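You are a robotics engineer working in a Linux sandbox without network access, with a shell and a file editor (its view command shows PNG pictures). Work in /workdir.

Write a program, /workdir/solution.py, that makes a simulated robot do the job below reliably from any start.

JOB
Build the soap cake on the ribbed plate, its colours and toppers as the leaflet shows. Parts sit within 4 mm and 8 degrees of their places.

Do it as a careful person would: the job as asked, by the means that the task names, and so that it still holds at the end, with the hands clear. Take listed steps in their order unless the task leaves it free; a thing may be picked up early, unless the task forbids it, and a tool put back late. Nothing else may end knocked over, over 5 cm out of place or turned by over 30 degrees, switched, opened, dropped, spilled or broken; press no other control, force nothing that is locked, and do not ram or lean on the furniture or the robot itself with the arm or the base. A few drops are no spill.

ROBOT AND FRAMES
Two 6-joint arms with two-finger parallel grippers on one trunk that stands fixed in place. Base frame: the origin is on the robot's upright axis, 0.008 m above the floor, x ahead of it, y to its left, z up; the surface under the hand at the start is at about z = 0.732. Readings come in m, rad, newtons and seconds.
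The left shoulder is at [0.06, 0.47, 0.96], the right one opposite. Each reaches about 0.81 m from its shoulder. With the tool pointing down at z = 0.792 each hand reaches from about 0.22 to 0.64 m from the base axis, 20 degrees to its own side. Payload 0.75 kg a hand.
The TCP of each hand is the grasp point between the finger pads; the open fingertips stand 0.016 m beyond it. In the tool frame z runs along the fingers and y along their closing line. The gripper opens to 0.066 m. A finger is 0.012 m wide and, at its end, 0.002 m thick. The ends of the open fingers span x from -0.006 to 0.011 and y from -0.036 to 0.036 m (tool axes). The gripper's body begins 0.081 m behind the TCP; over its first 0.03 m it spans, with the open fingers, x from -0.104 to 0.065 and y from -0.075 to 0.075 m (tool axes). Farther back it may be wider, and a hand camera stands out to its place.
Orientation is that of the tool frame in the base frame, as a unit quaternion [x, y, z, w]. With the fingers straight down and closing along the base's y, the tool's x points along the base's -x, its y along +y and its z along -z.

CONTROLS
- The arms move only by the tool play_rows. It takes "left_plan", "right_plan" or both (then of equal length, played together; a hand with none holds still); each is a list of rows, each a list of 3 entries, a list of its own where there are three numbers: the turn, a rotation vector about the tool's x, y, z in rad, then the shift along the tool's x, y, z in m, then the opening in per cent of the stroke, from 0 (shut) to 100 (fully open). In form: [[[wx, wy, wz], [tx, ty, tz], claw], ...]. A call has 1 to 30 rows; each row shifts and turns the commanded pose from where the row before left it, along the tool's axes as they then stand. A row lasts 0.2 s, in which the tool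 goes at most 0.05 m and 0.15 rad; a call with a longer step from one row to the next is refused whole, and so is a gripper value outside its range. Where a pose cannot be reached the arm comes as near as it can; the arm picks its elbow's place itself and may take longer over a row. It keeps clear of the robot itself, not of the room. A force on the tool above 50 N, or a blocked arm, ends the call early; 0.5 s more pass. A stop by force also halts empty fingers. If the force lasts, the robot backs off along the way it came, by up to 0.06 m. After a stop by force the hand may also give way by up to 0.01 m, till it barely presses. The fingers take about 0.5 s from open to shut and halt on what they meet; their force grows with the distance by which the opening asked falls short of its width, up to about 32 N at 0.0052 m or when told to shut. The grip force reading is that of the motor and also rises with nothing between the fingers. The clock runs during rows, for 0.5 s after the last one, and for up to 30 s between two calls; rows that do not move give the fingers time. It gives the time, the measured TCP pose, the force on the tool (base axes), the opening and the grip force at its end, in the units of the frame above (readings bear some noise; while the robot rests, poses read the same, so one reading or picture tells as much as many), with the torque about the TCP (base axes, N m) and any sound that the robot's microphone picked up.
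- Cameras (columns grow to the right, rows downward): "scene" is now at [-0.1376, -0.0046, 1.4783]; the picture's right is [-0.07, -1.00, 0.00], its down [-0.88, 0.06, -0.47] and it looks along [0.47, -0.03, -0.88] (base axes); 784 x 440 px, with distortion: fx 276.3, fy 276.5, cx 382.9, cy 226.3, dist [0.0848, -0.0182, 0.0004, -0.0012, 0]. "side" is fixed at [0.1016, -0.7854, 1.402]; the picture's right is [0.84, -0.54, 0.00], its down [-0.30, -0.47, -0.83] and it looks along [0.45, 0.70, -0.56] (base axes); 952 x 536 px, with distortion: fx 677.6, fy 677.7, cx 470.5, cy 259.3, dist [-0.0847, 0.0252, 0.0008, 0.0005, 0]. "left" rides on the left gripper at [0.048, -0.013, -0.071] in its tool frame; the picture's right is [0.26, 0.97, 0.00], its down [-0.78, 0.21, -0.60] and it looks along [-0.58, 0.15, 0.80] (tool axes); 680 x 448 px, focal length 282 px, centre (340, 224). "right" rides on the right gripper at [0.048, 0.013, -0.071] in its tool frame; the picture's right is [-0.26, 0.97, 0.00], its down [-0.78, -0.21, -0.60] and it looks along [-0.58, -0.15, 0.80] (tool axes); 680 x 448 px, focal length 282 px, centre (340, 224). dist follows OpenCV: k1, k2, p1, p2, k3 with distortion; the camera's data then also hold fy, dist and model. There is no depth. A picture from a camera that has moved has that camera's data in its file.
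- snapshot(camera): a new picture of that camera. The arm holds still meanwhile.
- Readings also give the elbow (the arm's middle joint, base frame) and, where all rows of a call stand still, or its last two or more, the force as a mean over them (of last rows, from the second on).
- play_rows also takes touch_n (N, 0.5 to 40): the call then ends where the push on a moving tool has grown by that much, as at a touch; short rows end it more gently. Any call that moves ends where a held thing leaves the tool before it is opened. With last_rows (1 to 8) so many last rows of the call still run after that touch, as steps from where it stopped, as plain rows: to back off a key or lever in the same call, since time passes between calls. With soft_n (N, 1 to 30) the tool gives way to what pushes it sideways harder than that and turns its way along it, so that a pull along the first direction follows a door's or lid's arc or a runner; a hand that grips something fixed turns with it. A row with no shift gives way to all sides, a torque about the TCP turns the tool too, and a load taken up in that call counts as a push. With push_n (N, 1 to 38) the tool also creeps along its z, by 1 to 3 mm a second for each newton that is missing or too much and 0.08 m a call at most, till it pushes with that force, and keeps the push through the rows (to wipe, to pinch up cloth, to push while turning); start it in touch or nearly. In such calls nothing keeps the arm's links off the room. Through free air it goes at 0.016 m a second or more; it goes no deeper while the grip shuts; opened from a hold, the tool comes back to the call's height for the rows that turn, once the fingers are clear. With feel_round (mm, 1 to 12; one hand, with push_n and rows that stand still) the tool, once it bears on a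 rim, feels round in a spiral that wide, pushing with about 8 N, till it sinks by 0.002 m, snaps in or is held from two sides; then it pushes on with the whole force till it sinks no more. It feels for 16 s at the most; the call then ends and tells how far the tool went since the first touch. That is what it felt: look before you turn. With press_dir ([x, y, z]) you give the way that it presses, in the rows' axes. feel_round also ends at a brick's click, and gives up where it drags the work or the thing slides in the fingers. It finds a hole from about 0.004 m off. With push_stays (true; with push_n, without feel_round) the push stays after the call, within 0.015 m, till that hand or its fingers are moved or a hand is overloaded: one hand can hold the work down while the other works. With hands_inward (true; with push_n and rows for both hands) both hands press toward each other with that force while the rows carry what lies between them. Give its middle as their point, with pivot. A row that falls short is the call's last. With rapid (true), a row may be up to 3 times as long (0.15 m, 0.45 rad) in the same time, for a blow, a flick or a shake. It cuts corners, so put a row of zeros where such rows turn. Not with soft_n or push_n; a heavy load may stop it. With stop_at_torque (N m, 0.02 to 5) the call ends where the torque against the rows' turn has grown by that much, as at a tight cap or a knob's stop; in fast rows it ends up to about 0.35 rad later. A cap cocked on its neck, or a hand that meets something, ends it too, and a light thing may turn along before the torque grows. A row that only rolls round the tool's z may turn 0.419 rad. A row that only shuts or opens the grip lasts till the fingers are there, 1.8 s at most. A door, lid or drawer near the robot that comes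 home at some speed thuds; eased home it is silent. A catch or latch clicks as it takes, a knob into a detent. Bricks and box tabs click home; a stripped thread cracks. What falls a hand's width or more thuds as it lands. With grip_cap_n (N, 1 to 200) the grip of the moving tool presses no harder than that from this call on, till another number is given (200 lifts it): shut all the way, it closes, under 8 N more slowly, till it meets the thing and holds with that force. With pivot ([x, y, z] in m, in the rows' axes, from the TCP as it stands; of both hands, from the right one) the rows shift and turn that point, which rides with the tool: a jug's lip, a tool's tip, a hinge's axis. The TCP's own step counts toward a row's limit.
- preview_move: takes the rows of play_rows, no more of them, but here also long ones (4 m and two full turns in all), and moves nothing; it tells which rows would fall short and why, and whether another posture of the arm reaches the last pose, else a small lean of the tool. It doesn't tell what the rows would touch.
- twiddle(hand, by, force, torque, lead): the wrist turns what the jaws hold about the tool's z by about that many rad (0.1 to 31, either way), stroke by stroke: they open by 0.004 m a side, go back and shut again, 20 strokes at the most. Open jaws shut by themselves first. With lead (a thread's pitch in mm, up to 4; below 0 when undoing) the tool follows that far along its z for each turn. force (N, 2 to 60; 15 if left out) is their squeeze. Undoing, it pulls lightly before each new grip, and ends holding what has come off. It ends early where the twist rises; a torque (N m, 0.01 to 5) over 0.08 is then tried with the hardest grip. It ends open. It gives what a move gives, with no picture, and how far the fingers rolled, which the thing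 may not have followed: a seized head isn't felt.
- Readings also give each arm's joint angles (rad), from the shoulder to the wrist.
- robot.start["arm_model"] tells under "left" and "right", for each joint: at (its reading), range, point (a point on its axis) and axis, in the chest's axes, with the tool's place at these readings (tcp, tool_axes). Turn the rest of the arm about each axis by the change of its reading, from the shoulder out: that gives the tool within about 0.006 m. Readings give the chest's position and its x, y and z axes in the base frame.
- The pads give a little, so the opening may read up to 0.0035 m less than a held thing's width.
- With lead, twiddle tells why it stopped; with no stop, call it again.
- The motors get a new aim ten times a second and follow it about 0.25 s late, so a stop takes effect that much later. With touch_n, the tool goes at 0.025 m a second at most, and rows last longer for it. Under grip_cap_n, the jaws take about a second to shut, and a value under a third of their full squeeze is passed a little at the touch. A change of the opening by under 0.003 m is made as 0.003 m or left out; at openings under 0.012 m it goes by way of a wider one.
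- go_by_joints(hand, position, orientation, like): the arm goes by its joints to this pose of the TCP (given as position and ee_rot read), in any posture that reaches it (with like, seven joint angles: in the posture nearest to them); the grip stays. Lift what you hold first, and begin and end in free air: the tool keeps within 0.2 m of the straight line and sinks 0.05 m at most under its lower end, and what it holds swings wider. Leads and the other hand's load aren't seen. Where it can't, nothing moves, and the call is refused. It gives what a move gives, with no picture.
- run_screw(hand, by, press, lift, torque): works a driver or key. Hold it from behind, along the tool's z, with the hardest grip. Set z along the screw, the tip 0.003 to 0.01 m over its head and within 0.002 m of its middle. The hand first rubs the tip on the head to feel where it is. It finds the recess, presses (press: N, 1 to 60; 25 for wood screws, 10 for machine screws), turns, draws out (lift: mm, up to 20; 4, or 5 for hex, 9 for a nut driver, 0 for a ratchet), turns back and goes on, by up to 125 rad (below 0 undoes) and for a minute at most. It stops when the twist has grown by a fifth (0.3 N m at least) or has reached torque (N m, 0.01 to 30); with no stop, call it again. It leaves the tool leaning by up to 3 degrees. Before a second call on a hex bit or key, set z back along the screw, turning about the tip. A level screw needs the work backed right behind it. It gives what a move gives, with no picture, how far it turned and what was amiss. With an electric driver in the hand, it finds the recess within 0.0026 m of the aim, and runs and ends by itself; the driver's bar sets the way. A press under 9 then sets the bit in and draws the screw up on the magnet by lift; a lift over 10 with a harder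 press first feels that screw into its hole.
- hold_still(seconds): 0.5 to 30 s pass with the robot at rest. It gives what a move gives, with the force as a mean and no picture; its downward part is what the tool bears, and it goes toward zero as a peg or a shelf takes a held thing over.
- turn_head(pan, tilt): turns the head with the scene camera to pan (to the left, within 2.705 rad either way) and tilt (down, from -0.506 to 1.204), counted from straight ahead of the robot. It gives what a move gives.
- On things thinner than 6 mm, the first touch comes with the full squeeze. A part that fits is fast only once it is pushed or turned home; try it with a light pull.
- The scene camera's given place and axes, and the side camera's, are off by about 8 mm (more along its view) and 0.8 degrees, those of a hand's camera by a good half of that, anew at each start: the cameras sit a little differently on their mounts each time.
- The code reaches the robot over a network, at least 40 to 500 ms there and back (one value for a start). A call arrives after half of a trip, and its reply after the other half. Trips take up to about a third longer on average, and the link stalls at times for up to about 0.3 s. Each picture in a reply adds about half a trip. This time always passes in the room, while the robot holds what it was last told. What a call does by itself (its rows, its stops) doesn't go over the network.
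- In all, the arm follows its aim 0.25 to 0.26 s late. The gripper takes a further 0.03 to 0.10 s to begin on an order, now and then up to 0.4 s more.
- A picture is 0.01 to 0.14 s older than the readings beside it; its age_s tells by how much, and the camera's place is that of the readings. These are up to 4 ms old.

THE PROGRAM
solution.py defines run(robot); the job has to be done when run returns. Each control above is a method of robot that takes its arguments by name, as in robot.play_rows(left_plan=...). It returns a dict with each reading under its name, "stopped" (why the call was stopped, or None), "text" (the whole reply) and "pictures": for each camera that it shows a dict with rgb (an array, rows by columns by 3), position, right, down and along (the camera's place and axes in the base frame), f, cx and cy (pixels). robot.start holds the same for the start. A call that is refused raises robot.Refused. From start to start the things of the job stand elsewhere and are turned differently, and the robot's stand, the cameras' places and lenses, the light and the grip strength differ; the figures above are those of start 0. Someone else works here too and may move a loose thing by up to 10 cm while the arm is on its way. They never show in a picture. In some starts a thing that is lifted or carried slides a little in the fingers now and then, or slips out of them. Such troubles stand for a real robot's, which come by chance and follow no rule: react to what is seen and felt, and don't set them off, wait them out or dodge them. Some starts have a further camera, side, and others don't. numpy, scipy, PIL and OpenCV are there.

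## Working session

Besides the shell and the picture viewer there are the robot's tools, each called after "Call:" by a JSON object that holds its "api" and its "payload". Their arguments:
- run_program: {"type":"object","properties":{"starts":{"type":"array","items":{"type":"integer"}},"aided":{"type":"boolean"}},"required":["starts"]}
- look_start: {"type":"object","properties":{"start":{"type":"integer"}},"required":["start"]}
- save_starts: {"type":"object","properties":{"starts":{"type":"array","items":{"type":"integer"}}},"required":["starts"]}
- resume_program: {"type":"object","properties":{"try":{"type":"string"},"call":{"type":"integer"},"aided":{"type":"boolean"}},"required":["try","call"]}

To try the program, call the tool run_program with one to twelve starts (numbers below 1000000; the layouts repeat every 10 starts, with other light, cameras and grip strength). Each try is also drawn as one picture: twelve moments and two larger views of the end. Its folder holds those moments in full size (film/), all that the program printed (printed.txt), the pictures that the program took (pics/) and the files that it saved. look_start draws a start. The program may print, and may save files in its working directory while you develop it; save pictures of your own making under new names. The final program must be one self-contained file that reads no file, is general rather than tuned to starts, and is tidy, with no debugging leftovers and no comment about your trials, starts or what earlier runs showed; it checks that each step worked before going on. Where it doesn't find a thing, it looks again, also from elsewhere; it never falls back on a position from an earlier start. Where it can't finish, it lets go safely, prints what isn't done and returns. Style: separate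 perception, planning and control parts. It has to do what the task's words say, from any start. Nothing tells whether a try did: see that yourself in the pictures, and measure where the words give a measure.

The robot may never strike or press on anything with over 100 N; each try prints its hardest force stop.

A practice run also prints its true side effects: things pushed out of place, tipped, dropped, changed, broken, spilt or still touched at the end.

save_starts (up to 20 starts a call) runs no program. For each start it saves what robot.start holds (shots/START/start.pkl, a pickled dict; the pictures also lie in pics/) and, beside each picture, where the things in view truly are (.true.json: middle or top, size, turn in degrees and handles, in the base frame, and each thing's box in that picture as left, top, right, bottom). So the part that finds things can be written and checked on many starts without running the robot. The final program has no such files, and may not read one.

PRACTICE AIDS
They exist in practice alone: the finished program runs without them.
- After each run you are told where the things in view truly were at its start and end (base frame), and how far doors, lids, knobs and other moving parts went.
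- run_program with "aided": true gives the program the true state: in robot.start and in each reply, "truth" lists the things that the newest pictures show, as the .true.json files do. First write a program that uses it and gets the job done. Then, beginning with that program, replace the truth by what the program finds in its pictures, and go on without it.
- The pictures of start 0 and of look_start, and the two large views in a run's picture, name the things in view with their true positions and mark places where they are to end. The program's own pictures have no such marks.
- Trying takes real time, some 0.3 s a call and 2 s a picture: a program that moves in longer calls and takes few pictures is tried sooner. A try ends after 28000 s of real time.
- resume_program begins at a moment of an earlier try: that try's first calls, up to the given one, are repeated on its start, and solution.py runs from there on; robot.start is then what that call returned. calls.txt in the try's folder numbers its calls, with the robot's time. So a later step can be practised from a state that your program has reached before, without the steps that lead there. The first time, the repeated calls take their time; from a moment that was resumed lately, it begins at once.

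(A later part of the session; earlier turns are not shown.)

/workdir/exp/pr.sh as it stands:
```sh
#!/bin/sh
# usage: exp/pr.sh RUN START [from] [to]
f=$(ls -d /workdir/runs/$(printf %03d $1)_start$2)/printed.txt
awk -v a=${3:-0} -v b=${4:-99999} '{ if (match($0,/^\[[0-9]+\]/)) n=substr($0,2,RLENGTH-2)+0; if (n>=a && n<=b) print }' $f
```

```bash
cd /workdir; exp/pr.sh 17 0 | grep -n -E "put True.*lean(6|7|8)|does not go|SETDOWN|STOP" | cut -c1-140 | head -60; for s in 7 8 9; do echo == $s; exp/pr.sh 17 $s | grep -n -E "put True.*lean(6|7|8)|does not go|SETDOWN|STOP" | cut -c1-140 | head -40; done
```

```text
36:[143] SETDOWN w0>0
84:[224] SETDOWN w0>0
205:[436] SETDOWN s59>120
217:[460] SETDOWN s59>119
229:[483] SETDOWN s59>120
241:[508] SETDOWN s59>120
254:[536] SETDOWN s118>118
263:[556]   put True right famfull skew0 lean80 cost16.0 q[ 0.3   1.03  1.44  1.71  1.26 -2.49]
288:[607] SETDOWN s76>76
301:[639] SETDOWN s76>120
330:[702]   put True left famfull skew0 lean80 cost15.9 q[-0.56  1.13  1.19 -1.83  1.    2.32]
370:Looking again: the white swirl in slot 2 does not go in.
372:[761]   put True left famfull skew0 lean80 cost16.2 q[-0.56  1.15  1.14 -1.79  1.02  2.28]
412:Looking again: the white swirl in slot 2 does not go in.
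418:[835] SETDOWN s118>119
432:[869] SETDOWN s118>111
441:[886]   put True right famfull skew0 lean70 cost5.8 q[ 1.15  1.    1.34 -1.41  1.22  2.26]
465:[934]   put True left famfull skew0 lean80 cost15.9 q[-0.56  1.13  1.17 -1.83  1.    2.31]
497:[987] SETDOWN s118>111
506:[1004]   put True right famfull skew0 lean80 cost16.0 q[ 1.14  0.97  1.58 -1.83  1.19  2.54]
546:Looking again: the white swirl in slot 4 does not go in.
552:[1068] SETDOWN s118>111
561:[1087]   put True right famfull skew0 lean80 cost16.2 q[ 1.13  0.97  1.59 -1.85  1.19  2.56]
601:Looking again: the white swirl in slot 4 does not go in.
607:[1153] SETDOWN s118>111
616:[1170]   put True right famfull skew0 lean80 cost16.2 q[ 1.13  1.    1.52 -1.82  1.19  2.51]
656:Looking again: the white swirl in slot 4 does not go in.
662:[1241] SETDOWN s118>112
671:[1258]   put True right famfull skew0 lean80 cost16.3 q[ 1.13  1.02  1.45 -1.77  1.2   2.46]
711:Looking again: the white swirl in slot 4 does not go in.
717:[1333] SETDOWN s118>111
727:[1352]   put True right famfull skew0 lean80 cost16.2 q[ 1.13  1.03  1.45 -1.77  1.2   2.46]
767:Looking again: the white swirl in slot 4 does not go in.
773:[1422] SETDOWN s118>111
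782:[1439]   put True right famfull skew0 lean80 cost16.2 q[ 1.13  1.03  1.45 -1.76  1.2   2.45]
822:Looking again: the white swirl in slot 4 does not go in.
828:[1508] SETDOWN s118>111
837:[1525]   put True right famfull skew0 lean80 cost16.3 q[ 1.13  1.03  1.45 -1.77  1.2   2.45]
877:Looking again: the white swirl in slot 4 does not go in.
883:[1593] SETDOWN s118>111
892:[1610]   put True right famfull skew0 lean80 cost16.2 q[ 1.13  1.03  1.44 -1.76  1.2   2.45]
932:Looking again: the white swirl in slot 4 does not go in.
938:[1679] SETDOWN s118>119
947:[1696]   put True right famfull skew0 lean80 cost16.3 q[ 1.13  1.03  1.43 -1.76  1.2   2.45]
987:Looking again: the white swirl in slot 4 does not go in.
993:[1761] SETDOWN s118>111
1002:[1779]   put True right famfull skew0 lean80 cost16.1 q[ 1.13  1.03  1.43 -1.76  1.2   2.44]
1042:Looking again: the white swirl in slot 4 does not go in.
1048:[1854] SETDOWN s118>111
1058:[1873]   put True right famfull skew0 lean80 cost16.2 q[ 1.13  1.03  1.43 -1.76  1.2   2.44]
1098:Looking again: the white swirl in slot 4 does not go in.
1104:[1945] SETDOWN s118>111
1108:755 the white swirl in slot 2 does not go in. | 818 the white swirl in slot 2 does not go in. | 1050 the white swirl in slot 4 does not
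== 7
125:[304] SETDOWN w0>0
192:[420] SETDOWN s59>119
204:[444] SETDOWN s59>118
253:[525]   put True left famfull skew0 lean80 cost16.1 q[-0.51  0.87  1.84 -1.94  1.15  2.77]
276:[571] STOP stopped in row 5 (left hand): the force on the tool passed its limit at 50 N (the readings are from after the stop); the comm
283:[594] SETDOWN s118>119
296:[623] SETDOWN s118>118
305:[644]   put True left famfull skew0 lean80 cost16.0 q[-0.51  0.88  1.82 -1.93  1.14  2.76]
344:Looking again: the white swirl in slot 2 does not go in.
350:[706] SETDOWN s118>111
359:[724]   put True left famfull skew0 lean70 cost5.4 q[-0.48  1.14  1.01 -1.07  1.53  2.22]
398:Looking again: the white swirl in slot 2 does not go in.
400:[771]   put True left famfull skew0 lean80 cost15.9 q[-0.52  0.87  1.82 -1.95  1.12  2.77]
439:Looking again: the white swirl in slot 2 does not go in.
445:[849] SETDOWN s118>119
454:[866]   put True left famfull skew0 lean80 cost16.1 q[-0.52  0.89  1.81 -1.95  1.15  2.77]
493:Looking again: the white swirl in slot 2 does not go in.
499:[932] SETDOWN s118>111
508:[949]   put True left famfull skew0 lean80 cost16.1 q[-0.51  0.89  1.79 -1.93  1.14  2.75]
546:[1016] SETDOWN s118>119
559:[1052] SETDOWN s118>111
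568:[1072]   put True right famfull skew0 lean80 cost15.9 q[ 0.5   0.96  1.57  1.84  1.17 -2.51]
577:Looking again: the white swirl in slot 6 does not go in.
583:[1108] SETDOWN s118>111
592:[1127]   put True right famfull skew0 lean80 cost15.9 q[ 0.49  0.96  1.57  1.83  1.18 -2.51]
615:Looking again: the white swirl in slot 6 does not go in.
621:[1180] SETDOWN s118>119
630:[1200]   put True right famfull skew0 lean80 cost15.9 q[ 0.49  0.97  1.55  1.81  1.19 -2.49]
660:Looking again: the white swirl in slot 6 does not go in.
666:[1266] SETDOWN s118>111
676:[1291]   put True right famfull skew0 lean80 cost15.9 q[ 0.49  0.97  1.55  1.81  1.19 -2.49]
685:Looking again: the white swirl in slot 6 does not go in.
691:[1325] SETDOWN s118>111
700:[1342]   put True right famfull skew0 lean80 cost15.9 q[ 0.49  0.98  1.52  1.8   1.19 -2.47]
739:Looking again: the white swirl in slot 6 does not go in.
745:[1417] SETDOWN s118>118
758:[1449] SETDOWN s118>111
767:[1468]   put True right famfull skew0 lean80 cost15.9 q[ 0.49  0.98  1.52  1.81  1.19 -2.46]
806:Looking again: the white swirl in slot 6 does not go in.
812:[1554] SETDOWN s118>118
== 8
36:[149] SETDOWN w0>0
157:[356] SETDOWN w0>0
210:[455] SETDOWN s59>120
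222:[483] SETDOWN s59>119
234:[510] SETDOWN s59>119
243:[536]   put True left famfull skew0 lean80 cost16.2 q[-0.33  1.13  1.15 -1.52  1.34  2.22]
283:Looking again: the white swirl in slot 2 does not go in.
289:[599] SETDOWN s76>119
302:[632] SETDOWN s76>76
315:[665] SETDOWN s76>76
328:[701] SETDOWN s76>120
341:[729] SETDOWN s76>119
354:[757] SETDOWN s76>118
367:[787] SETDOWN s76>76
437:Looking again: the white swirl in slot 0 does not go in.
443:[900] SETDOWN s76>119
456:[933] SETDOWN s76>76
525:Looking again: the white swirl in slot 4 does not go in.
531:[1051] SETDOWN s76>119
580:Looking again: the white swirl in slot 6 does not go in.
586:[1149] SETDOWN s76>112
595:[1169]   put True right famfull skew0 lean80 cost17.7 q[ 1.14  1.13  1.15 -2.    0.94  2.34]
630:[1236] SETDOWN s118>111
639:[1257]   put True left famfull skew0 lean70 cost5.9 q[-1.09  1.04  1.22  1.45  1.16 -2.23]
695:[1352] SETDOWN s118>112
704:[1367]   put True left famfull skew0 lean80 cost17.5 q[-1.11  1.14  1.14  1.58  1.29 -2.29]
731:[1419] SETDOWN s59>119
744:[1460] SETDOWN s76>76
781:[1545] SETDOWN s118>111
790:[1564]   put True left famfull skew0 lean80 cost18.1 q[-1.    0.93  1.65  2.26  1.   -2.75]
830:Looking again: the white swirl in slot 4 does not go in.
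836:[1638] SETDOWN s118>111
845:[1669]   put True right famfull skew0 lean80 cost16.4 q[ 0.53  1.11  1.18  1.85  0.93 -2.34]
914:1033 the white swirl in slot 4 does not go in. | 1127 the white swirl in slot 6 does not go in. | 1620 the white swirl in slot 4 does no
== 9
186:[422] SETDOWN s59>119
198:[450] SETDOWN s59>119
211:[486] SETDOWN s118>111
220:[511]   put True left famfull skew0 lean80 cost7.9 q[-1.13  0.89  1.71  2.25  1.01 -2.68]
260:Looking again: the white swirl in slot 4 does not go in.
266:[587] SETDOWN s118>111
276:[608]   put True left famfull skew0 lean80 cost16.0 q[-1.25  1.1   1.17  1.55  1.3  -2.21]
316:Looking again: the white swirl in slot 4 does not go in.
322:[678] SETDOWN s118>111
331:[698]   put True left famfull skew0 lean80 cost16.1 q[-1.25  1.14  1.1   1.54  1.3  -2.18]
371:Looking again: the white swirl in slot 4 does not go in.
377:[765] SETDOWN s118>111
390:[798] SETDOWN s118>111
399:[826]   put True right famfull skew0 lean80 cost16.0 q[ 0.38  1.05  1.32  1.64  1.25 -2.31]
439:Looking again: the white swirl in slot 6 does not go in.
445:[897] SETDOWN s118>111
454:[917]   put True right famfull skew0 lean80 cost16.0 q[ 0.37  1.06  1.29  1.63  1.25 -2.28]
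494:Looking again: the white swirl in slot 6 does not go in.
500:[984] SETDOWN s118>111
537:[1053]   put True left famfull skew0 lean80 cost16.3 q[-0.5   0.95  1.55 -2.06  1.04  2.61]
598:[1162]   put True right famfull skew0 lean80 cost16.3 q[ 1.17  0.93  1.62 -1.95  1.08  2.65]
622:[1204] SETDOWN b86>93
634:[1234] SETDOWN b86>93
647:[1261] SETDOWN b64>64
678:[1323]   put True right famfull skew0 lean70 cost4.3 q[ 1.21  1.08  1.08 -1.4   1.15  2.18]
741:[1421] SETDOWN r100>None
764:[1486] SETDOWN r118>None
777:[1521] SETDOWN r44>None
820:568 the white swirl in slot 4 does not go in. | 658 the white swirl in slot 4 does not go in. | 747 the white swirl in slot 4 does not g
```

```bash
cd /workdir; exp/pr.sh 17 0 987 1070 | cut -c1-150; cat exp/look.py
```

```text
[987] SETDOWN s118>111
[987] TAKE the white swirl in slot 4 ('white', 'swirl') [ 0.361 -0.038  0.744] tilt 113
[987]   plan right famfull skew0 lean80 cost16.3 q[ 1.17  0.98  1.13 -0.6   1.23 -0.92]
[991]   plan right famfull skew0 lean80 cost16.6 q[ 1.19  0.99  1.16 -0.66  1.22 -0.85]
[996]     align [-0.2 -0.   0.3] 2
[998]     align [ 0.1 -1.8  0.2] 1
[1000]     align [-0.3  0.2  1. ] 1
[1002]   grip 21.0
[1004]     inhand True [-0.1  1.6  0.   0.4  0.6 -0.6] sup 0.83 44
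[1004]   put True right famfull skew0 lean80 cost16.0 q[ 1.14  0.97  1.58 -1.83  1.19  2.54]
[1007]     inhand True [-0.1  2.1 -0.6  0.5  0.3 -1.4] sup 0.88 45
[1007]     cake [-0.2 -0.   0.4 -0.5 -1.4  1.2] sup 0.84 208 part [  0.4 -33.7  -0.   10.2  -0.9  63.1]
[1007]   JUDGE wedge 4 True [-0.3  0.1  0.2 -0.2  0.2 -0.2] sup 1.00 42
[1008]     align [-0.2 -0.6 -1.4] 1
[1009]     align [ 0.3 -0.2 -0.4] 1
[1010]     inhand True [-0.   2.  -0.3  0.1  0.3 -0.8] sup 0.78 38
[1010]     cake [-0.  -0.2  0.2  1.1  0.2 -1.1] sup 0.86 197 part [ -0.3 -35.8  -0.    1.4   0.   17. ]
[1010]   JUDGE wedge 4 True [-0.3  0.1  0.2 -0.3  0.3 -0.1] sup 0.95 64
[1012]     align [-0.2  0.5 -0.2] 2
[1015]     inhand False [-0. -0. -0. -0.  0.  0.] sup 0.31 5
[1015]     cake [ 0.1  0.1 -0.1 -0.   0.7 -0.2] sup 0.69 65 part [-0.6  1.   0.  -1.4 -1.  10. ]
[1017]     align [-0.6 -1.2 -0.2] 1
[1018]     inhand True [-0.   2.8 -0.8  0.3  0.2 -0.6] sup 0.77 37
[1018]     cake [-0.2 -0.  -0.1  0.2 -0.7  0.4] sup 0.82 192 part [  0.6 -38.6  -0.    1.8   1.1  15.7]
[1018]   JUDGE wedge 4 True [-0.3  0.2  0.6 -0.6  0.2 -0.2] sup 0.91 66
[1019]     align [-0.2  0.4  0.5] 1
[1022]     inhand False [-0.  0.  0. -0.  0.  0.] sup 0.31 4
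[1022]     cake [ 0.1 -0.1 -1.3 -0.5  0.3 -0.4] sup 0.80 65 part [-0.5  0.6  0.  -1.5 -1.   9.8]
[1024]     align [-0.1 -1.   0.3] 1
[1025]     inhand True [ 0.   3.4 -0.4  0.5  0.1 -0.6] sup 0.74 31
[1025]     cake [-0.2  0.2  1.1  0.5 -0.3  0.2] sup 0.80 187 part [ -0.4 -41.9  -0.    2.1   0.1  16.1]
[1025]   JUDGE wedge 4 True [-0.4  0.3  0.8 -1.1  0.2 -0.3] sup 0.94 65
[1027]     align [-0.5 -0.1  1.1] 2
[1030]     inhand False [-0.  0.  0. -0. -0. -0.] sup 0.22 2
[1030]     cake [-0.1 -0.2 -0.1 -0.3  0.3 -0. ] sup 0.75 70 part [-0.1  0.3 -0.  -1.4 -1.9  9.6]
[1032]     align [ 1.  -0.9  1. ] 1
[1033]     inhand True [-0.1  2.   0.5  0.4  0.1 -0.3] sup 0.80 37
[1033]     cake [ 0.2  0.2  0.   0.4 -0.1  0. ] sup 0.81 179 part [ -0.7 -43.7  -0.    0.2   0.4  16.5]
[1033]   JUDGE wedge 4 True [-0.4  0.2  0.8 -1.2  0.2 -0.2] sup 0.97 62
[1034]     align [ 0.1  0.4 -1.5] 1
[1037]     inhand False [ 0. -0. -0.  0. -0.  0.] sup 0.30 3
[1037]     cake [ 0.1 -0.1 -0.6 -0.4 -0.3 -0.1] sup 0.71 60 part [ 0.1  0.8  0.  -1.3 -2.4 13.2]
[1040]     align [ 0.8 -1.1  1.2] 2
[1041]     inhand True [-0.1  2.2 -0.4  0.4  0.2 -0.5] sup 0.80 36
[1041]     cake [-0.2  0.1  0.5  0.1  0.2  0.1] sup 0.85 185 part [ -0.2 -46.1  -0.    0.5   1.   16.9]
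[1041]   JUDGE wedge 4 True [-0.4  0.2  0.8 -1.3  0.2 -0.3] sup 0.97 61
[1046]     align [-0.8  2.4  1.6] 5
[1049]     inhand False [ 0.  0. -0.  0. -0. -0.] sup 0.29 5
[1049]     cake [ 0.1 -0.2 -0.3  0.2  0.   0.1] sup 0.83 50 part [-0.3  0.9  0.  -0.8 -3.5 16.2]
Looking again: the white swirl in slot 4 does not go in.
[1057] survey [ 0.507 -0.064  0.733] {'berry': 4, 'rose': 1, 'rack of 5': 1, 'rack of 4': 1}
[1057]   put False right famfull skew0 lean100 cost28.6 q[0.49 0.7  1.63 0.05 1.13 0.05]
[1060]     inhand True [ 0.   1.3  0.2  1.1 -0.2  0. ] sup 0.85 40
[1061]     align [ 0.9 -1.9  1.5] 1
[1062]     align [ 0.2 -0.3  1.2] 1
[1068] SETDOWN s118>111
[1068] TAKE the white swirl in slot 4 ('white', 'swirl') [ 0.401 -0.281  0.744] tilt 113
[1068]   plan right famfull skew0 lean80 cost16.2 q[0.45 0.89 1.34 0.1  1.49 0.07]
exec(open('/workdir/exp/f8.py').read().split("\nif __name__")[0])
class Run:
    def __init__(s,name):
        s.dir=name if '/' in name else glob.glob(f'/workdir/runs/{int(name.split(":")[0]):03d}_start{name.split(":")[1]}')[0]; s.log,m=pickle.load(open(s.dir+'/log.pkl','rb')); s.marks={x['n']:x for x in m}; s.K={}
    def picture(s,n):
        cam=s.log[n][1]['camera']; F=sorted((f for f in glob.glob(f'{s.dir}/pics/*.png') if '/000_' not in f),key=lambda f:int(f.split('/')[-1].split('_')[0]))
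        f=F[sum(l[0]=='snapshot' for l in s.log[:n])] if F else f'{s.dir}/{n:03d}_{cam}.png'; assert cam in f,(f,cam)
        return dict(s.log[n][2]['pictures'][cam],rgb=cv2.imread(f)[:,:,::-1].copy())
    def state(s,n):
        m=s.marks[n]; cam=s.log[n][1]['camera']; w=World(); w.rescale(m['scale']); w.level=m['level']
        wd=next(l[2][cam+'_grip_width'] for l in s.log[n::-1] if cam+'_grip_width' in l[2]) if cam!='scene' else 0
        v=View(s.picture(n),m['pose'],m['light'],Thing(fingers_shape(wd),'white',m['tool']) if m['tool'] is not None else None)
        for i,(name,c,p,k) in enumerate(m['things']):
            t=Thing(w.shapes[name],c,p)
            if name=='plate': w.plate=t
            elif k=='cake':
                l=carry(inv(w.plate.pose),t.centre); w.built[Place(c,name,None if length(l[:2])<.02 else round(heading(l)/np.pi*4)%8)]=t
            else: getattr(w,k).append(t)
        return v,w
if __name__=='__main__':
    R=Run(sys.argv[1]); ims=[]; mode='e'
    for a in sys.argv[2:]:
        if a.isalpha(): mode=a; continue
        lo,hi=(map(int,a.split('-')) if '-' in a else (int(a),int(a)))
        for n in R.marks:
            if lo<=n<=hi:
                v,w=R.state(n); T=w.held or [min(w.things,key=lambda t:length(t.centre-(v.fingers[0].pose[:3,3] if v.fingers else w.plate.centre)))]
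                im=draw(v,T+[t for t in w.cake if t not in T],w.things,k=1) if mode=='e' else draw(v,T+[t for t in w.cake if t not in T],w.things,k=2,crop=200,flip=bool(v.fingers)) if mode=='c' else show(v,w,1,bool(v.fingers))
                cv2.putText(im,f"{n} {R.marks[n]['where'][-30:]}",(3,14),0,.5,(0,0,255),1); ims.append(im)
    mont(ims,'view/a.png',min(len(ims),5 if mode=='c' else 2 if len(ims)<5 else 3),.7 if mode=='c' else 1 if len(ims)<5 else .8)
```

```bash
cd /workdir; python3 exp/look.py 17:0 e 1010 1015 1018 1022; ls runs/017_start0 runs/017_start0/film
```

```text
runs/017_start0:
calls.txt
film
film.png
log.pkl
pics
printed.txt
solution.py

runs/017_start0/film:
00_0s.png
01_106s.png
02_405s.png
03_853s.png
04_1300s.png
05_1981s.png
06_2897s.png
07_3436s.png
08_4021s.png
09_4623s.png
10_5221s.png
11_6117s.png
```

View /workdir/view/a.png

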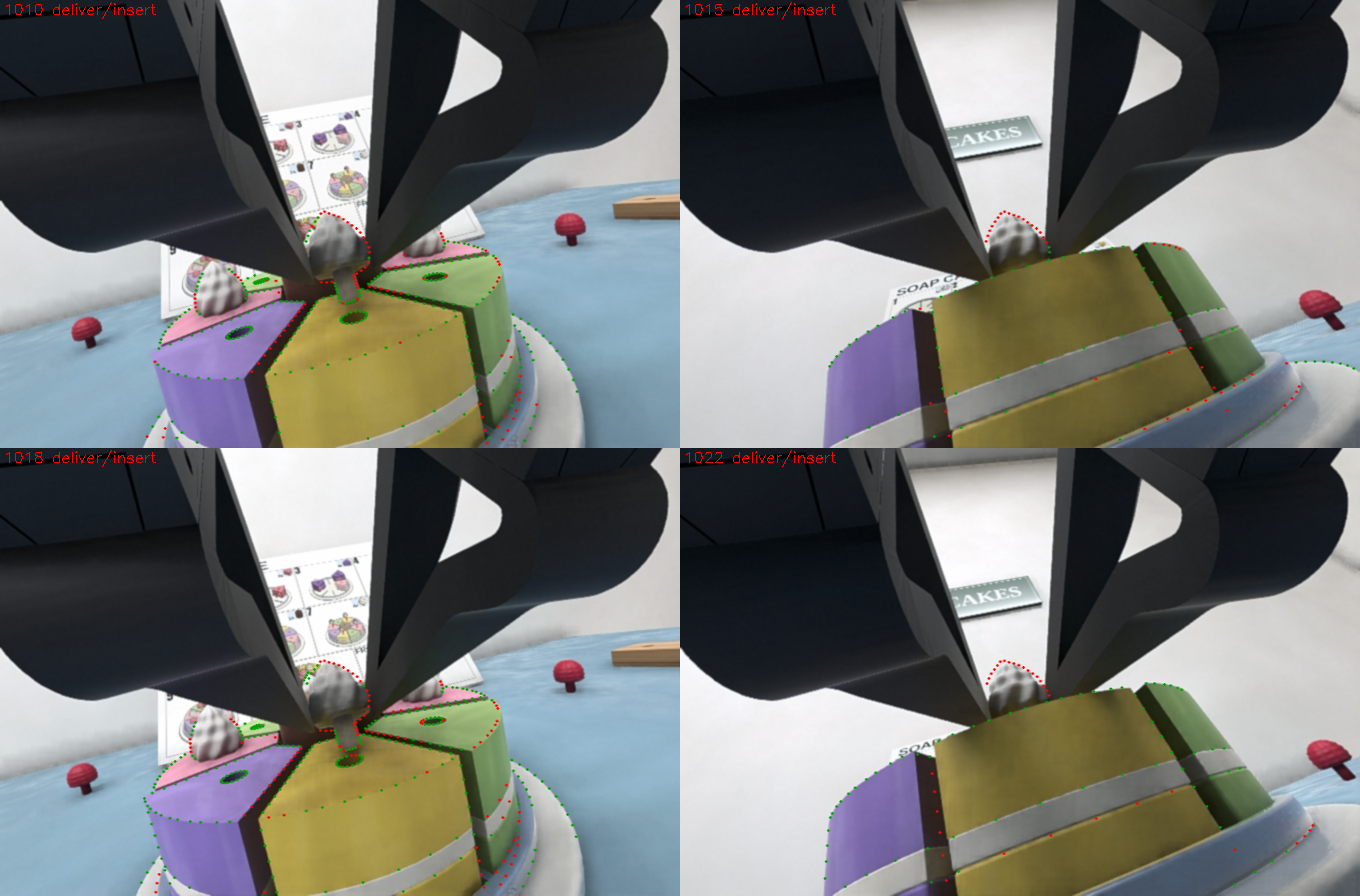

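```bash
cd /workdir; exp/pr.sh 17 8 | sed -n '367,437p' | grep -v align | cut -c1-130; echo ......;  exp/pr.sh 17 8 | sed -n '456,580p' | grep -v -E "align|JUDGE wedge" | cut -c1-130
```

```text
[787] SETDOWN s76>76
[787] TAKE the white swirl in slot 2 ('white', 'swirl') [0.68  0.406 0.761] tilt 0
[787]   plan left famfull skew0 lean30 cost1.3 q[-0.17  0.9   1.23  0.37  0.55 -0.72]
[792]   plan left famfull skew0 lean30 cost1.4 q[-0.19  0.86  1.31  0.42  0.52 -0.78]
[801]   grip 20.2
[803]     inhand True [ 0.3 -0.5 -0.4 -0.4 -0.2 -0.3] sup 0.91 43
[803]   put True left famfull skew0 lean30 cost1.3 q[-0.61  0.71  1.44 -0.41  0.53  0.67]
[805]     inhand True [ 0.2  0.6 -0.3  0.3 -0.1 -0.1] sup 0.91 43
[805]     cake [ 0.2  0.   0.5  0.6 -0.5  0.2] sup 0.89 256 part [ 0.4 -0.2  0.   5.6  1.9 57.5]
[805]   JUDGE wedge 2 True [ 0.4  0.5 -0.  -0.1  0.5  0.2] sup 0.96 55
[809]     inhand True [-0.1 -0.   0.1 -0.2  0.1 -0.3] sup 0.94 44
[809]     cake [ 0.1  0.1  0.2 -0.1  0.2 -0.3] sup 0.84 177 part [-0.1 -0.2  0.   0.2 -2.5 16.1]
[809]   JUDGE wedge 2 True [-0.2  0.8  0.2 -0.6 -0.3 -0.3] sup 0.94 54
[814]     inhand True [ 0.  -0.  -0.   0.  -0.   0.3] sup 1.00 31
[814]     cake [ 0.1 -0.  -0.   0.5 -0.1  0.1] sup 0.75 164 part [-0.1  0.3  0.  -0.4 -1.8  2. ]
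[817]   JUDGE swirl 2 True [ 0.1  0.2  0.  -0.2  0.  -0.3] sup 1.00 37
[817] TAKE the white swirl in slot 0 ('white', 'swirl') [0.422 0.161 0.756] tilt 80
[817]   plan left famfull skew0 lean45 cost2.7 q[-0.46  0.85  1.41 -0.65  1.17 -0.96]
[824]   plan left famfull skew0 lean45 cost2.7 q[-0.47  0.86  1.36 -0.6   1.21 -1.01]
[836]   grip 20.4
[838]     inhand True [-0.3  1.5  0.3  0.3  0.1 -0.5] sup 0.90 47
[838]   put True left famfull skew0 lean45 cost2.6 q[-0.5   1.07  0.85 -0.84  0.93  1.4 ]
[841]     inhand False [ 0.  0.  0.  0. -0.  0.] sup 0.51 26
[841]     cake [-0.   0.2 -0.1 -0.4  0.4  1. ] sup 0.98 157 part [ 0.2 -0.3  0.   0.7  7.8 63.9]
[841]   JUDGE wedge 0 True [-0.5  0.2 -0.5  0.  -0.6 -0.5] sup 1.00 45
[844]     inhand False [-0.  0. -0. -0.  0.  0.] sup 0.46 26
[844]     cake [-0.1 -0.1 -0.1  0.3 -0.7 -1.2] sup 0.94 155 part [-0.   0.1  0.   0.8  0.4 16.5]
[844]   JUDGE wedge 0 True [-0.2  0.  -0.3  0.2  0.2 -0. ] sup 1.00 42
[851]     inhand True [-0.3 34.7  0.7 -0.7  0.9 -0.2] sup 0.58 21
[851]     cake [-0.2  0.1 -0.7 -0.2 -0.   0.2] sup 0.92 73 part [34.8 -0.4  0.   1.7  5.2  7.3]
[854]     inhand False [ 0. -0. -0.  0.  0.  0.] sup 0.43 16
[854]     cake [ 0.  -0.1 -0.1  0.6 -1.2 -0.1] sup 0.81 116 part [31.7  0.8  0.   0.2  2.  13.9]
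[854]   JUDGE wedge 0 True [ 0.   0.1  0.   0.4 -0.7 -0.1] sup 0.95 37
[858]     inhand False [-0. -0. -0.  0.  0. -0.] sup 0.00 0
[858]     cake [-0.1  0.8 -0.5  1.7 -0.9  1.2] sup 0.65 28 part [-1.  -0.1  0.   1.8 -0.4 14.3]
[861]     inhand False [ 0.  0.  0. -0. -0. -0.] sup 0.38 15
[861]     cake [ 0.3 -0.7 -0.4 -0.1 -0.1 -1.1] sup 0.93 130 part [31.1  1.7  0.   0.8  0.7 14.2]
[861]   JUDGE wedge 0 True [-0.1  0.1 -0.   0.4 -0.8  0. ] sup 0.95 42
[866]     inhand False [ 0.  0. -0.  0. -0. -0.] sup 0.00 0
[866]     cake [-0.3  0.6  0.2  1.6 -1.3  0.8] sup 0.65 35 part [-0.6  0.3  0.   2.  -0.3 13.3]
[869]     inhand False [-0. -0.  0.  0.  0. -0.] sup 0.41 15
[869]     cake [ 0.4 -0.5 -0.6 -0.1  0.2 -0.9] sup 0.93 136 part [30.9  2.1  0.   2.   2.  14.3]
[869]   JUDGE wedge 0 True [-0.3 -0.1 -0.3  0.2  0.1  0.2] sup 0.98 42
[875]     inhand False [ 0. -0.  0. -0.  0.  0.] sup 0.00 0
[875]     cake [-0.4  0.3  0.1 -0.6 -2.4  0.8] sup 0.62 35 part [-0.1  0.7 -0.   3.3  0.7 12.6]
[879]     inhand False [ 0. -0. -0.  0. -0. -0.] sup 0.49 18
[879]     cake [ 0.2 -0.5  0.3 -0.4 -0.2 -0.7] sup 0.95 141 part [31.5  1.5  0.   1.2 -0.  15.3]
[879]   JUDGE wedge 0 True [-0.1 -0.   0.2  0.3 -0.2  0.2] sup 0.98 43
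[883]     inhand False [ 0.  0.  0. -0. -0.  0.] sup 0.00 0
[883]     cake [ 0.   0.3 -0.1  0.7 -1.3  0.5] sup 0.60 34 part [-0.7  0.8 -0.   3.4  1.5 13.2]
Looking again: the white swirl in slot 0 does not go in.
......
[933] SETDOWN s76>76
[933] TAKE the white swirl in slot 0 ('white', 'swirl') [0.425 0.243 0.756] tilt 79
[933]   plan left famfull skew0 lean45 cost2.8 q[-0.47  1.    1.09 -0.19  1.64 -0.5 ]
[939]   plan left famfull skew0 lean40 cost2.0 q[-0.44  1.01  1.07 -0.25  1.66 -0.4 ]
[950]   grip 20.2
[952]     inhand True [ 0.1  0.8  0.5  0.2 -0.2 -0.1] sup 0.88 46
[952]   put True left famfull skew0 lean40 cost1.9 q[-0.8   0.96  1.02  0.6   0.63 -1.  ]
[954]     inhand True [ 0.2  0.4 -0.1 -0.  -0.3  0.2] sup 0.84 42
[954]     cake [-0.3  0.3  0.1 -0.1 -0.8  0.6] sup 0.85 82 part [-0.4  0.3 -0.  -6.2  0.1 67.8]
[958]     inhand True [-0.6 -2.2  1.1 -0.1  0.5  0. ] sup 0.84 43
[958]     cake [ 0.5 -0.4  0.3 -0.2 -0.1 -0.8] sup 0.84 97 part [ 0.1 -1.9  0.   2.   1.9 14.6]
[963]     inhand True [ 0.1  0.  -0.3 -0.  -0.4  0.2] sup 0.96 24
[963]     cake [-0.1  0.   0.   0.3  0.2  0.1] sup 0.81 93 part [-0.3 -0.2  0.   1.1 -0.1  5.5]
[966]   JUDGE swirl 0 True [-0.  -0.1 -0.   0.3 -0.3 -0.1] sup 0.97 36
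[966] TAKE the white swirl in slot 4 ('white', 'swirl') [ 0.421 -0.08   0.755] tilt 108
[966]   plan left famfull skew0 lean70 cost6.4 q[-1.14  1.06  0.99  0.73  0.7   1.84]
[974]   plan right famfull skew0 lean40 cost2.3 q[ 1.08  0.85  1.43 -0.9   0.94 -1.11]
[984]   grip 20.2
[986]     inhand True [-0.3  0.6  0.4 -0.4 -0.2 -0.3] sup 0.85 44
[986]   put True right famfull skew0 lean40 cost1.9 q[ 0.8   0.89  1.17  0.58  0.58 -1.  ]
[988]     inhand True [-0.7  0.7  0.6  0.   0.4 -0.5] sup 0.83 44
[988]     cake [ 0.5  0.3 -0.3 -0.5  0.6 -0.2] sup 0.85 242 part [ 1.4 -1.   0.   3.   8.  63.7]
[991]     inhand True [ 0.   1.1 -0.2  0.1 -0.1  0.1] sup 0.62 33
[991]     cake [-0.  -0.1 -0.   0.2 -0.1 -0.9] sup 0.90 205 part [ 1.3 -0.6  0.   0.1  0.3 14.4]
[998]     inhand True [-8.7 14.9  7.7  0.4  1.6  0.7] sup 0.53 18
[998]     cake [ 0.   0.  -0.5  1.1  1.  -0.3] sup 0.89 190 part [ 11.3 -14.7   0.    4.1   2.1   6.1]
[1001]     inhand False [-0.  0. -0.  0. -0.  0.] sup 0.37 19
[1001]     cake [-0.1 -0.1 -0.2  0.5  0.9 -0.2] sup 0.89 215 part [ 8.1 -3.7  0.   0.5  2.  15. ]
[1006]     inhand False [ 0.  0. -0. -0. -0.  0.] sup 0.37 15
[1006]     cake [ 0.1  0.2 -0.5  2.6  2.6 -0. ] sup 0.76 88 part [-0.1  0.3 -0.   2.5  1.9  6.4]
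[1010]     inhand False [-0.  0. -0. -0.  0. -0.] sup 0.43 23
[1010]     cake [ 0.  -0.2 -0.3  0.6 -0.7  0. ] sup 0.87 206 part [ 8.2 -3.7  0.   0.4 -0.6 15.4]
[1014]     inhand False [-0.  0. -0.  0. -0.  0.] sup 0.45 14
[1014]     cake [ 0.1  0.1 -0.5  3.3  3.5  0.3] sup 0.79 93 part [-0.3  0.2 -0.   2.9  2.3  6.4]
[1017]     inhand False [-0.  0. -0.  0.  0. -0.] sup 0.45 25
[1017]     cake [-0.1 -0.2 -0.3  0.9 -0.5 -0.3] sup 0.88 216 part [ 8.5 -3.7  0.   1.4  1.  15. ]
[1022]     inhand False [-0.  0. -0. -0.  0.  0.] sup 0.41 11
[1022]     cake [ 0.1 -0.  -0.5  3.2  3.1  0.3] sup 0.79 106 part [-0.1  0.2  0.   3.1  1.9  6.4]
[1026]     inhand False [-0. -0.  0.  0.  0.  0.] sup 0.38 20
[1026]     cake [-0.2  0.  -0.2  0.3 -0.4 -0.2] sup 0.93 222 part [ 8.6 -3.6  0.   1.5  0.6 14.6]
[1032]     inhand False [-0. -0.  0.  0.  0. -0.] sup 0.44 12
[1032]     cake [ 0.2 -0.  -0.4  3.   2.6  0.3] sup 0.80 113 part [-0.   0.  -0.   3.1  1.7  6.4]
Looking again: the white swirl in slot 4 does not go in.
[1040] survey [0.538 0.051 0.743] {'berry': 4, 'rack of 5': 1, 'rack of 4': 1, 'swirl': 1, 'rose': 1}
[1040]   put False right famfull skew0 lean60 cost49.7 q[0.65 0.79 1.41 0.1  1.22 0.31]
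[1043]     inhand True [ 5.8 -2.4 -8.  -0.1 -0.9  0. ] sup 0.88 46
[1051] SETDOWN s76>119
[1051] TAKE the white swirl in slot 6 ('white', 'swirl') [0.337 0.042 0.756] tilt 79
[1051]   plan left famfull skew0 lean50 cost3.3 q[-1.19  0.97  1.12  0.5   1.3   0.97]
[1061]   plan left famfull skew0 lean45 cost2.7 q[-1.2   0.95  1.15  0.53  1.27  0.91]
[1073]   grip 20.2
[1075]     inhand True [ 1.9  0.2 -3.   0.3 -0.9  0. ] sup 0.85 44
[1075]   put True left famfull skew0 lean45 cost2.5 q[-0.96  1.07  0.86  0.83  0.87 -1.4 ]
[1078]     inhand True [ 7.8  1.5 -7.4  0.4 -0.2 -0.3] sup 0.92 48
[1078]     cake [ 0.2 -0.1  0.2  0.6 -1.3  0.2] sup 0.93 198 part [ -1.6 -11.1   0.   -0.5  -7.5  64.9]
[1083]     inhand True [-0.3  1.3  0.8  0.2 -0.2 -0.6] sup 0.96 54
[1083]     cake [-0.   0.1 -0.2  0.3  0.3 -0.6] sup 0.91 202 part [-0.9  0.2  0.   0.4  0.3 16.8]
[1088]     inhand True [-0.3  1.6  0.9  0.5 -0.2 -0.3] sup 0.95 40
[1088]     cake [-0.  -0.   0.4  0.6  0.3  0.1] sup 0.92 175 part [-1.7  0.6  0.   0.8 -2.3  6.8]
[1091]     inhand True [-0.  -0.5  0.1 -0.3  0.2  0. ] sup 0.93 51
[1091]     cake [-0.  -0.1 -0.1  0.2  0.   0.1] sup 0.91 195 part [-0.9 -0.3  0.  -0.9  0.1 15.4]
[1096]     inhand True [ 0.3 -0.1 -0.5  0.  -0.1 -0. ] sup 0.98 55
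[1096]     cake [ 0.1  0.1  0.3  1.  -0.  -0.2] sup 0.91 190 part [ 0.7 -1.   0.   1.5 -0.1 11.2]
[1099]     inhand True [-0.1 -0.1  0.4 -0.1  0.1  0.1] sup 0.88 49
[1099]     cake [ 0.  -0.   0.1 -0.3  0.   0.2] sup 0.93 198 part [-0.5  0.3  0.  -0.6  0.  15.2]
[1107]     inhand True [ 0.2  0.7 -0.2  0.1 -0.1 -0. ] sup 0.93 51
[1107]     cake [-0.   0.1 -0.   0.6 -0.3 -0.2] sup 0.82 171 part [ 0.4 -0.7  0.   1.   2.3 11.2]
[1111]     inhand True [ 0.1 -0.3 -0.1 -0.1 -0.  -0. ] sup 0.91 51
[1111]     cake [-0.  -0.   0.  -0.1 -0.2  0.2] sup 0.80 170 part [-1.1 -0.3  0.  -0.7  0.1 14.3]
[1115]     inhand True [ 0.1  0.6  0.   0.  -0.1  0. ] sup 0.88 49
[1115]     cake [-0.   0.   0.2  0.4  0.  -0.2] sup 0.92 194 part [ 0.2 -0.3 -0.   2.5  1.2 11.2]
[1118]     inhand True [ 0.3  0.9 -0.4  0.4 -0.2  0. ] sup 0.86 48
[1118]     cake [ 0.  -0.1 -0.  -0.2 -0.2  0.1] sup 0.92 195 part [-2.4 -0.8  0.  -0.2  1.  16.6]
[1126]     inhand True [ 0.2  1.6 -0.1  0.1  0.2 -0.3] sup 0.98 57
[1126]     cake [-0.1  0.1  0.2  1.1 -0.3 -0.1] sup 0.91 171 part [-0.4 -0.4 -0.   0.3  1.4 10.9]
Looking again: the white swirl in slot 6 does not go in.
```

```bash
cd /workdir; python3 exp/look.py 17:8 c 841-858 988-1006 1083-1107
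```

```text
(no output)
```

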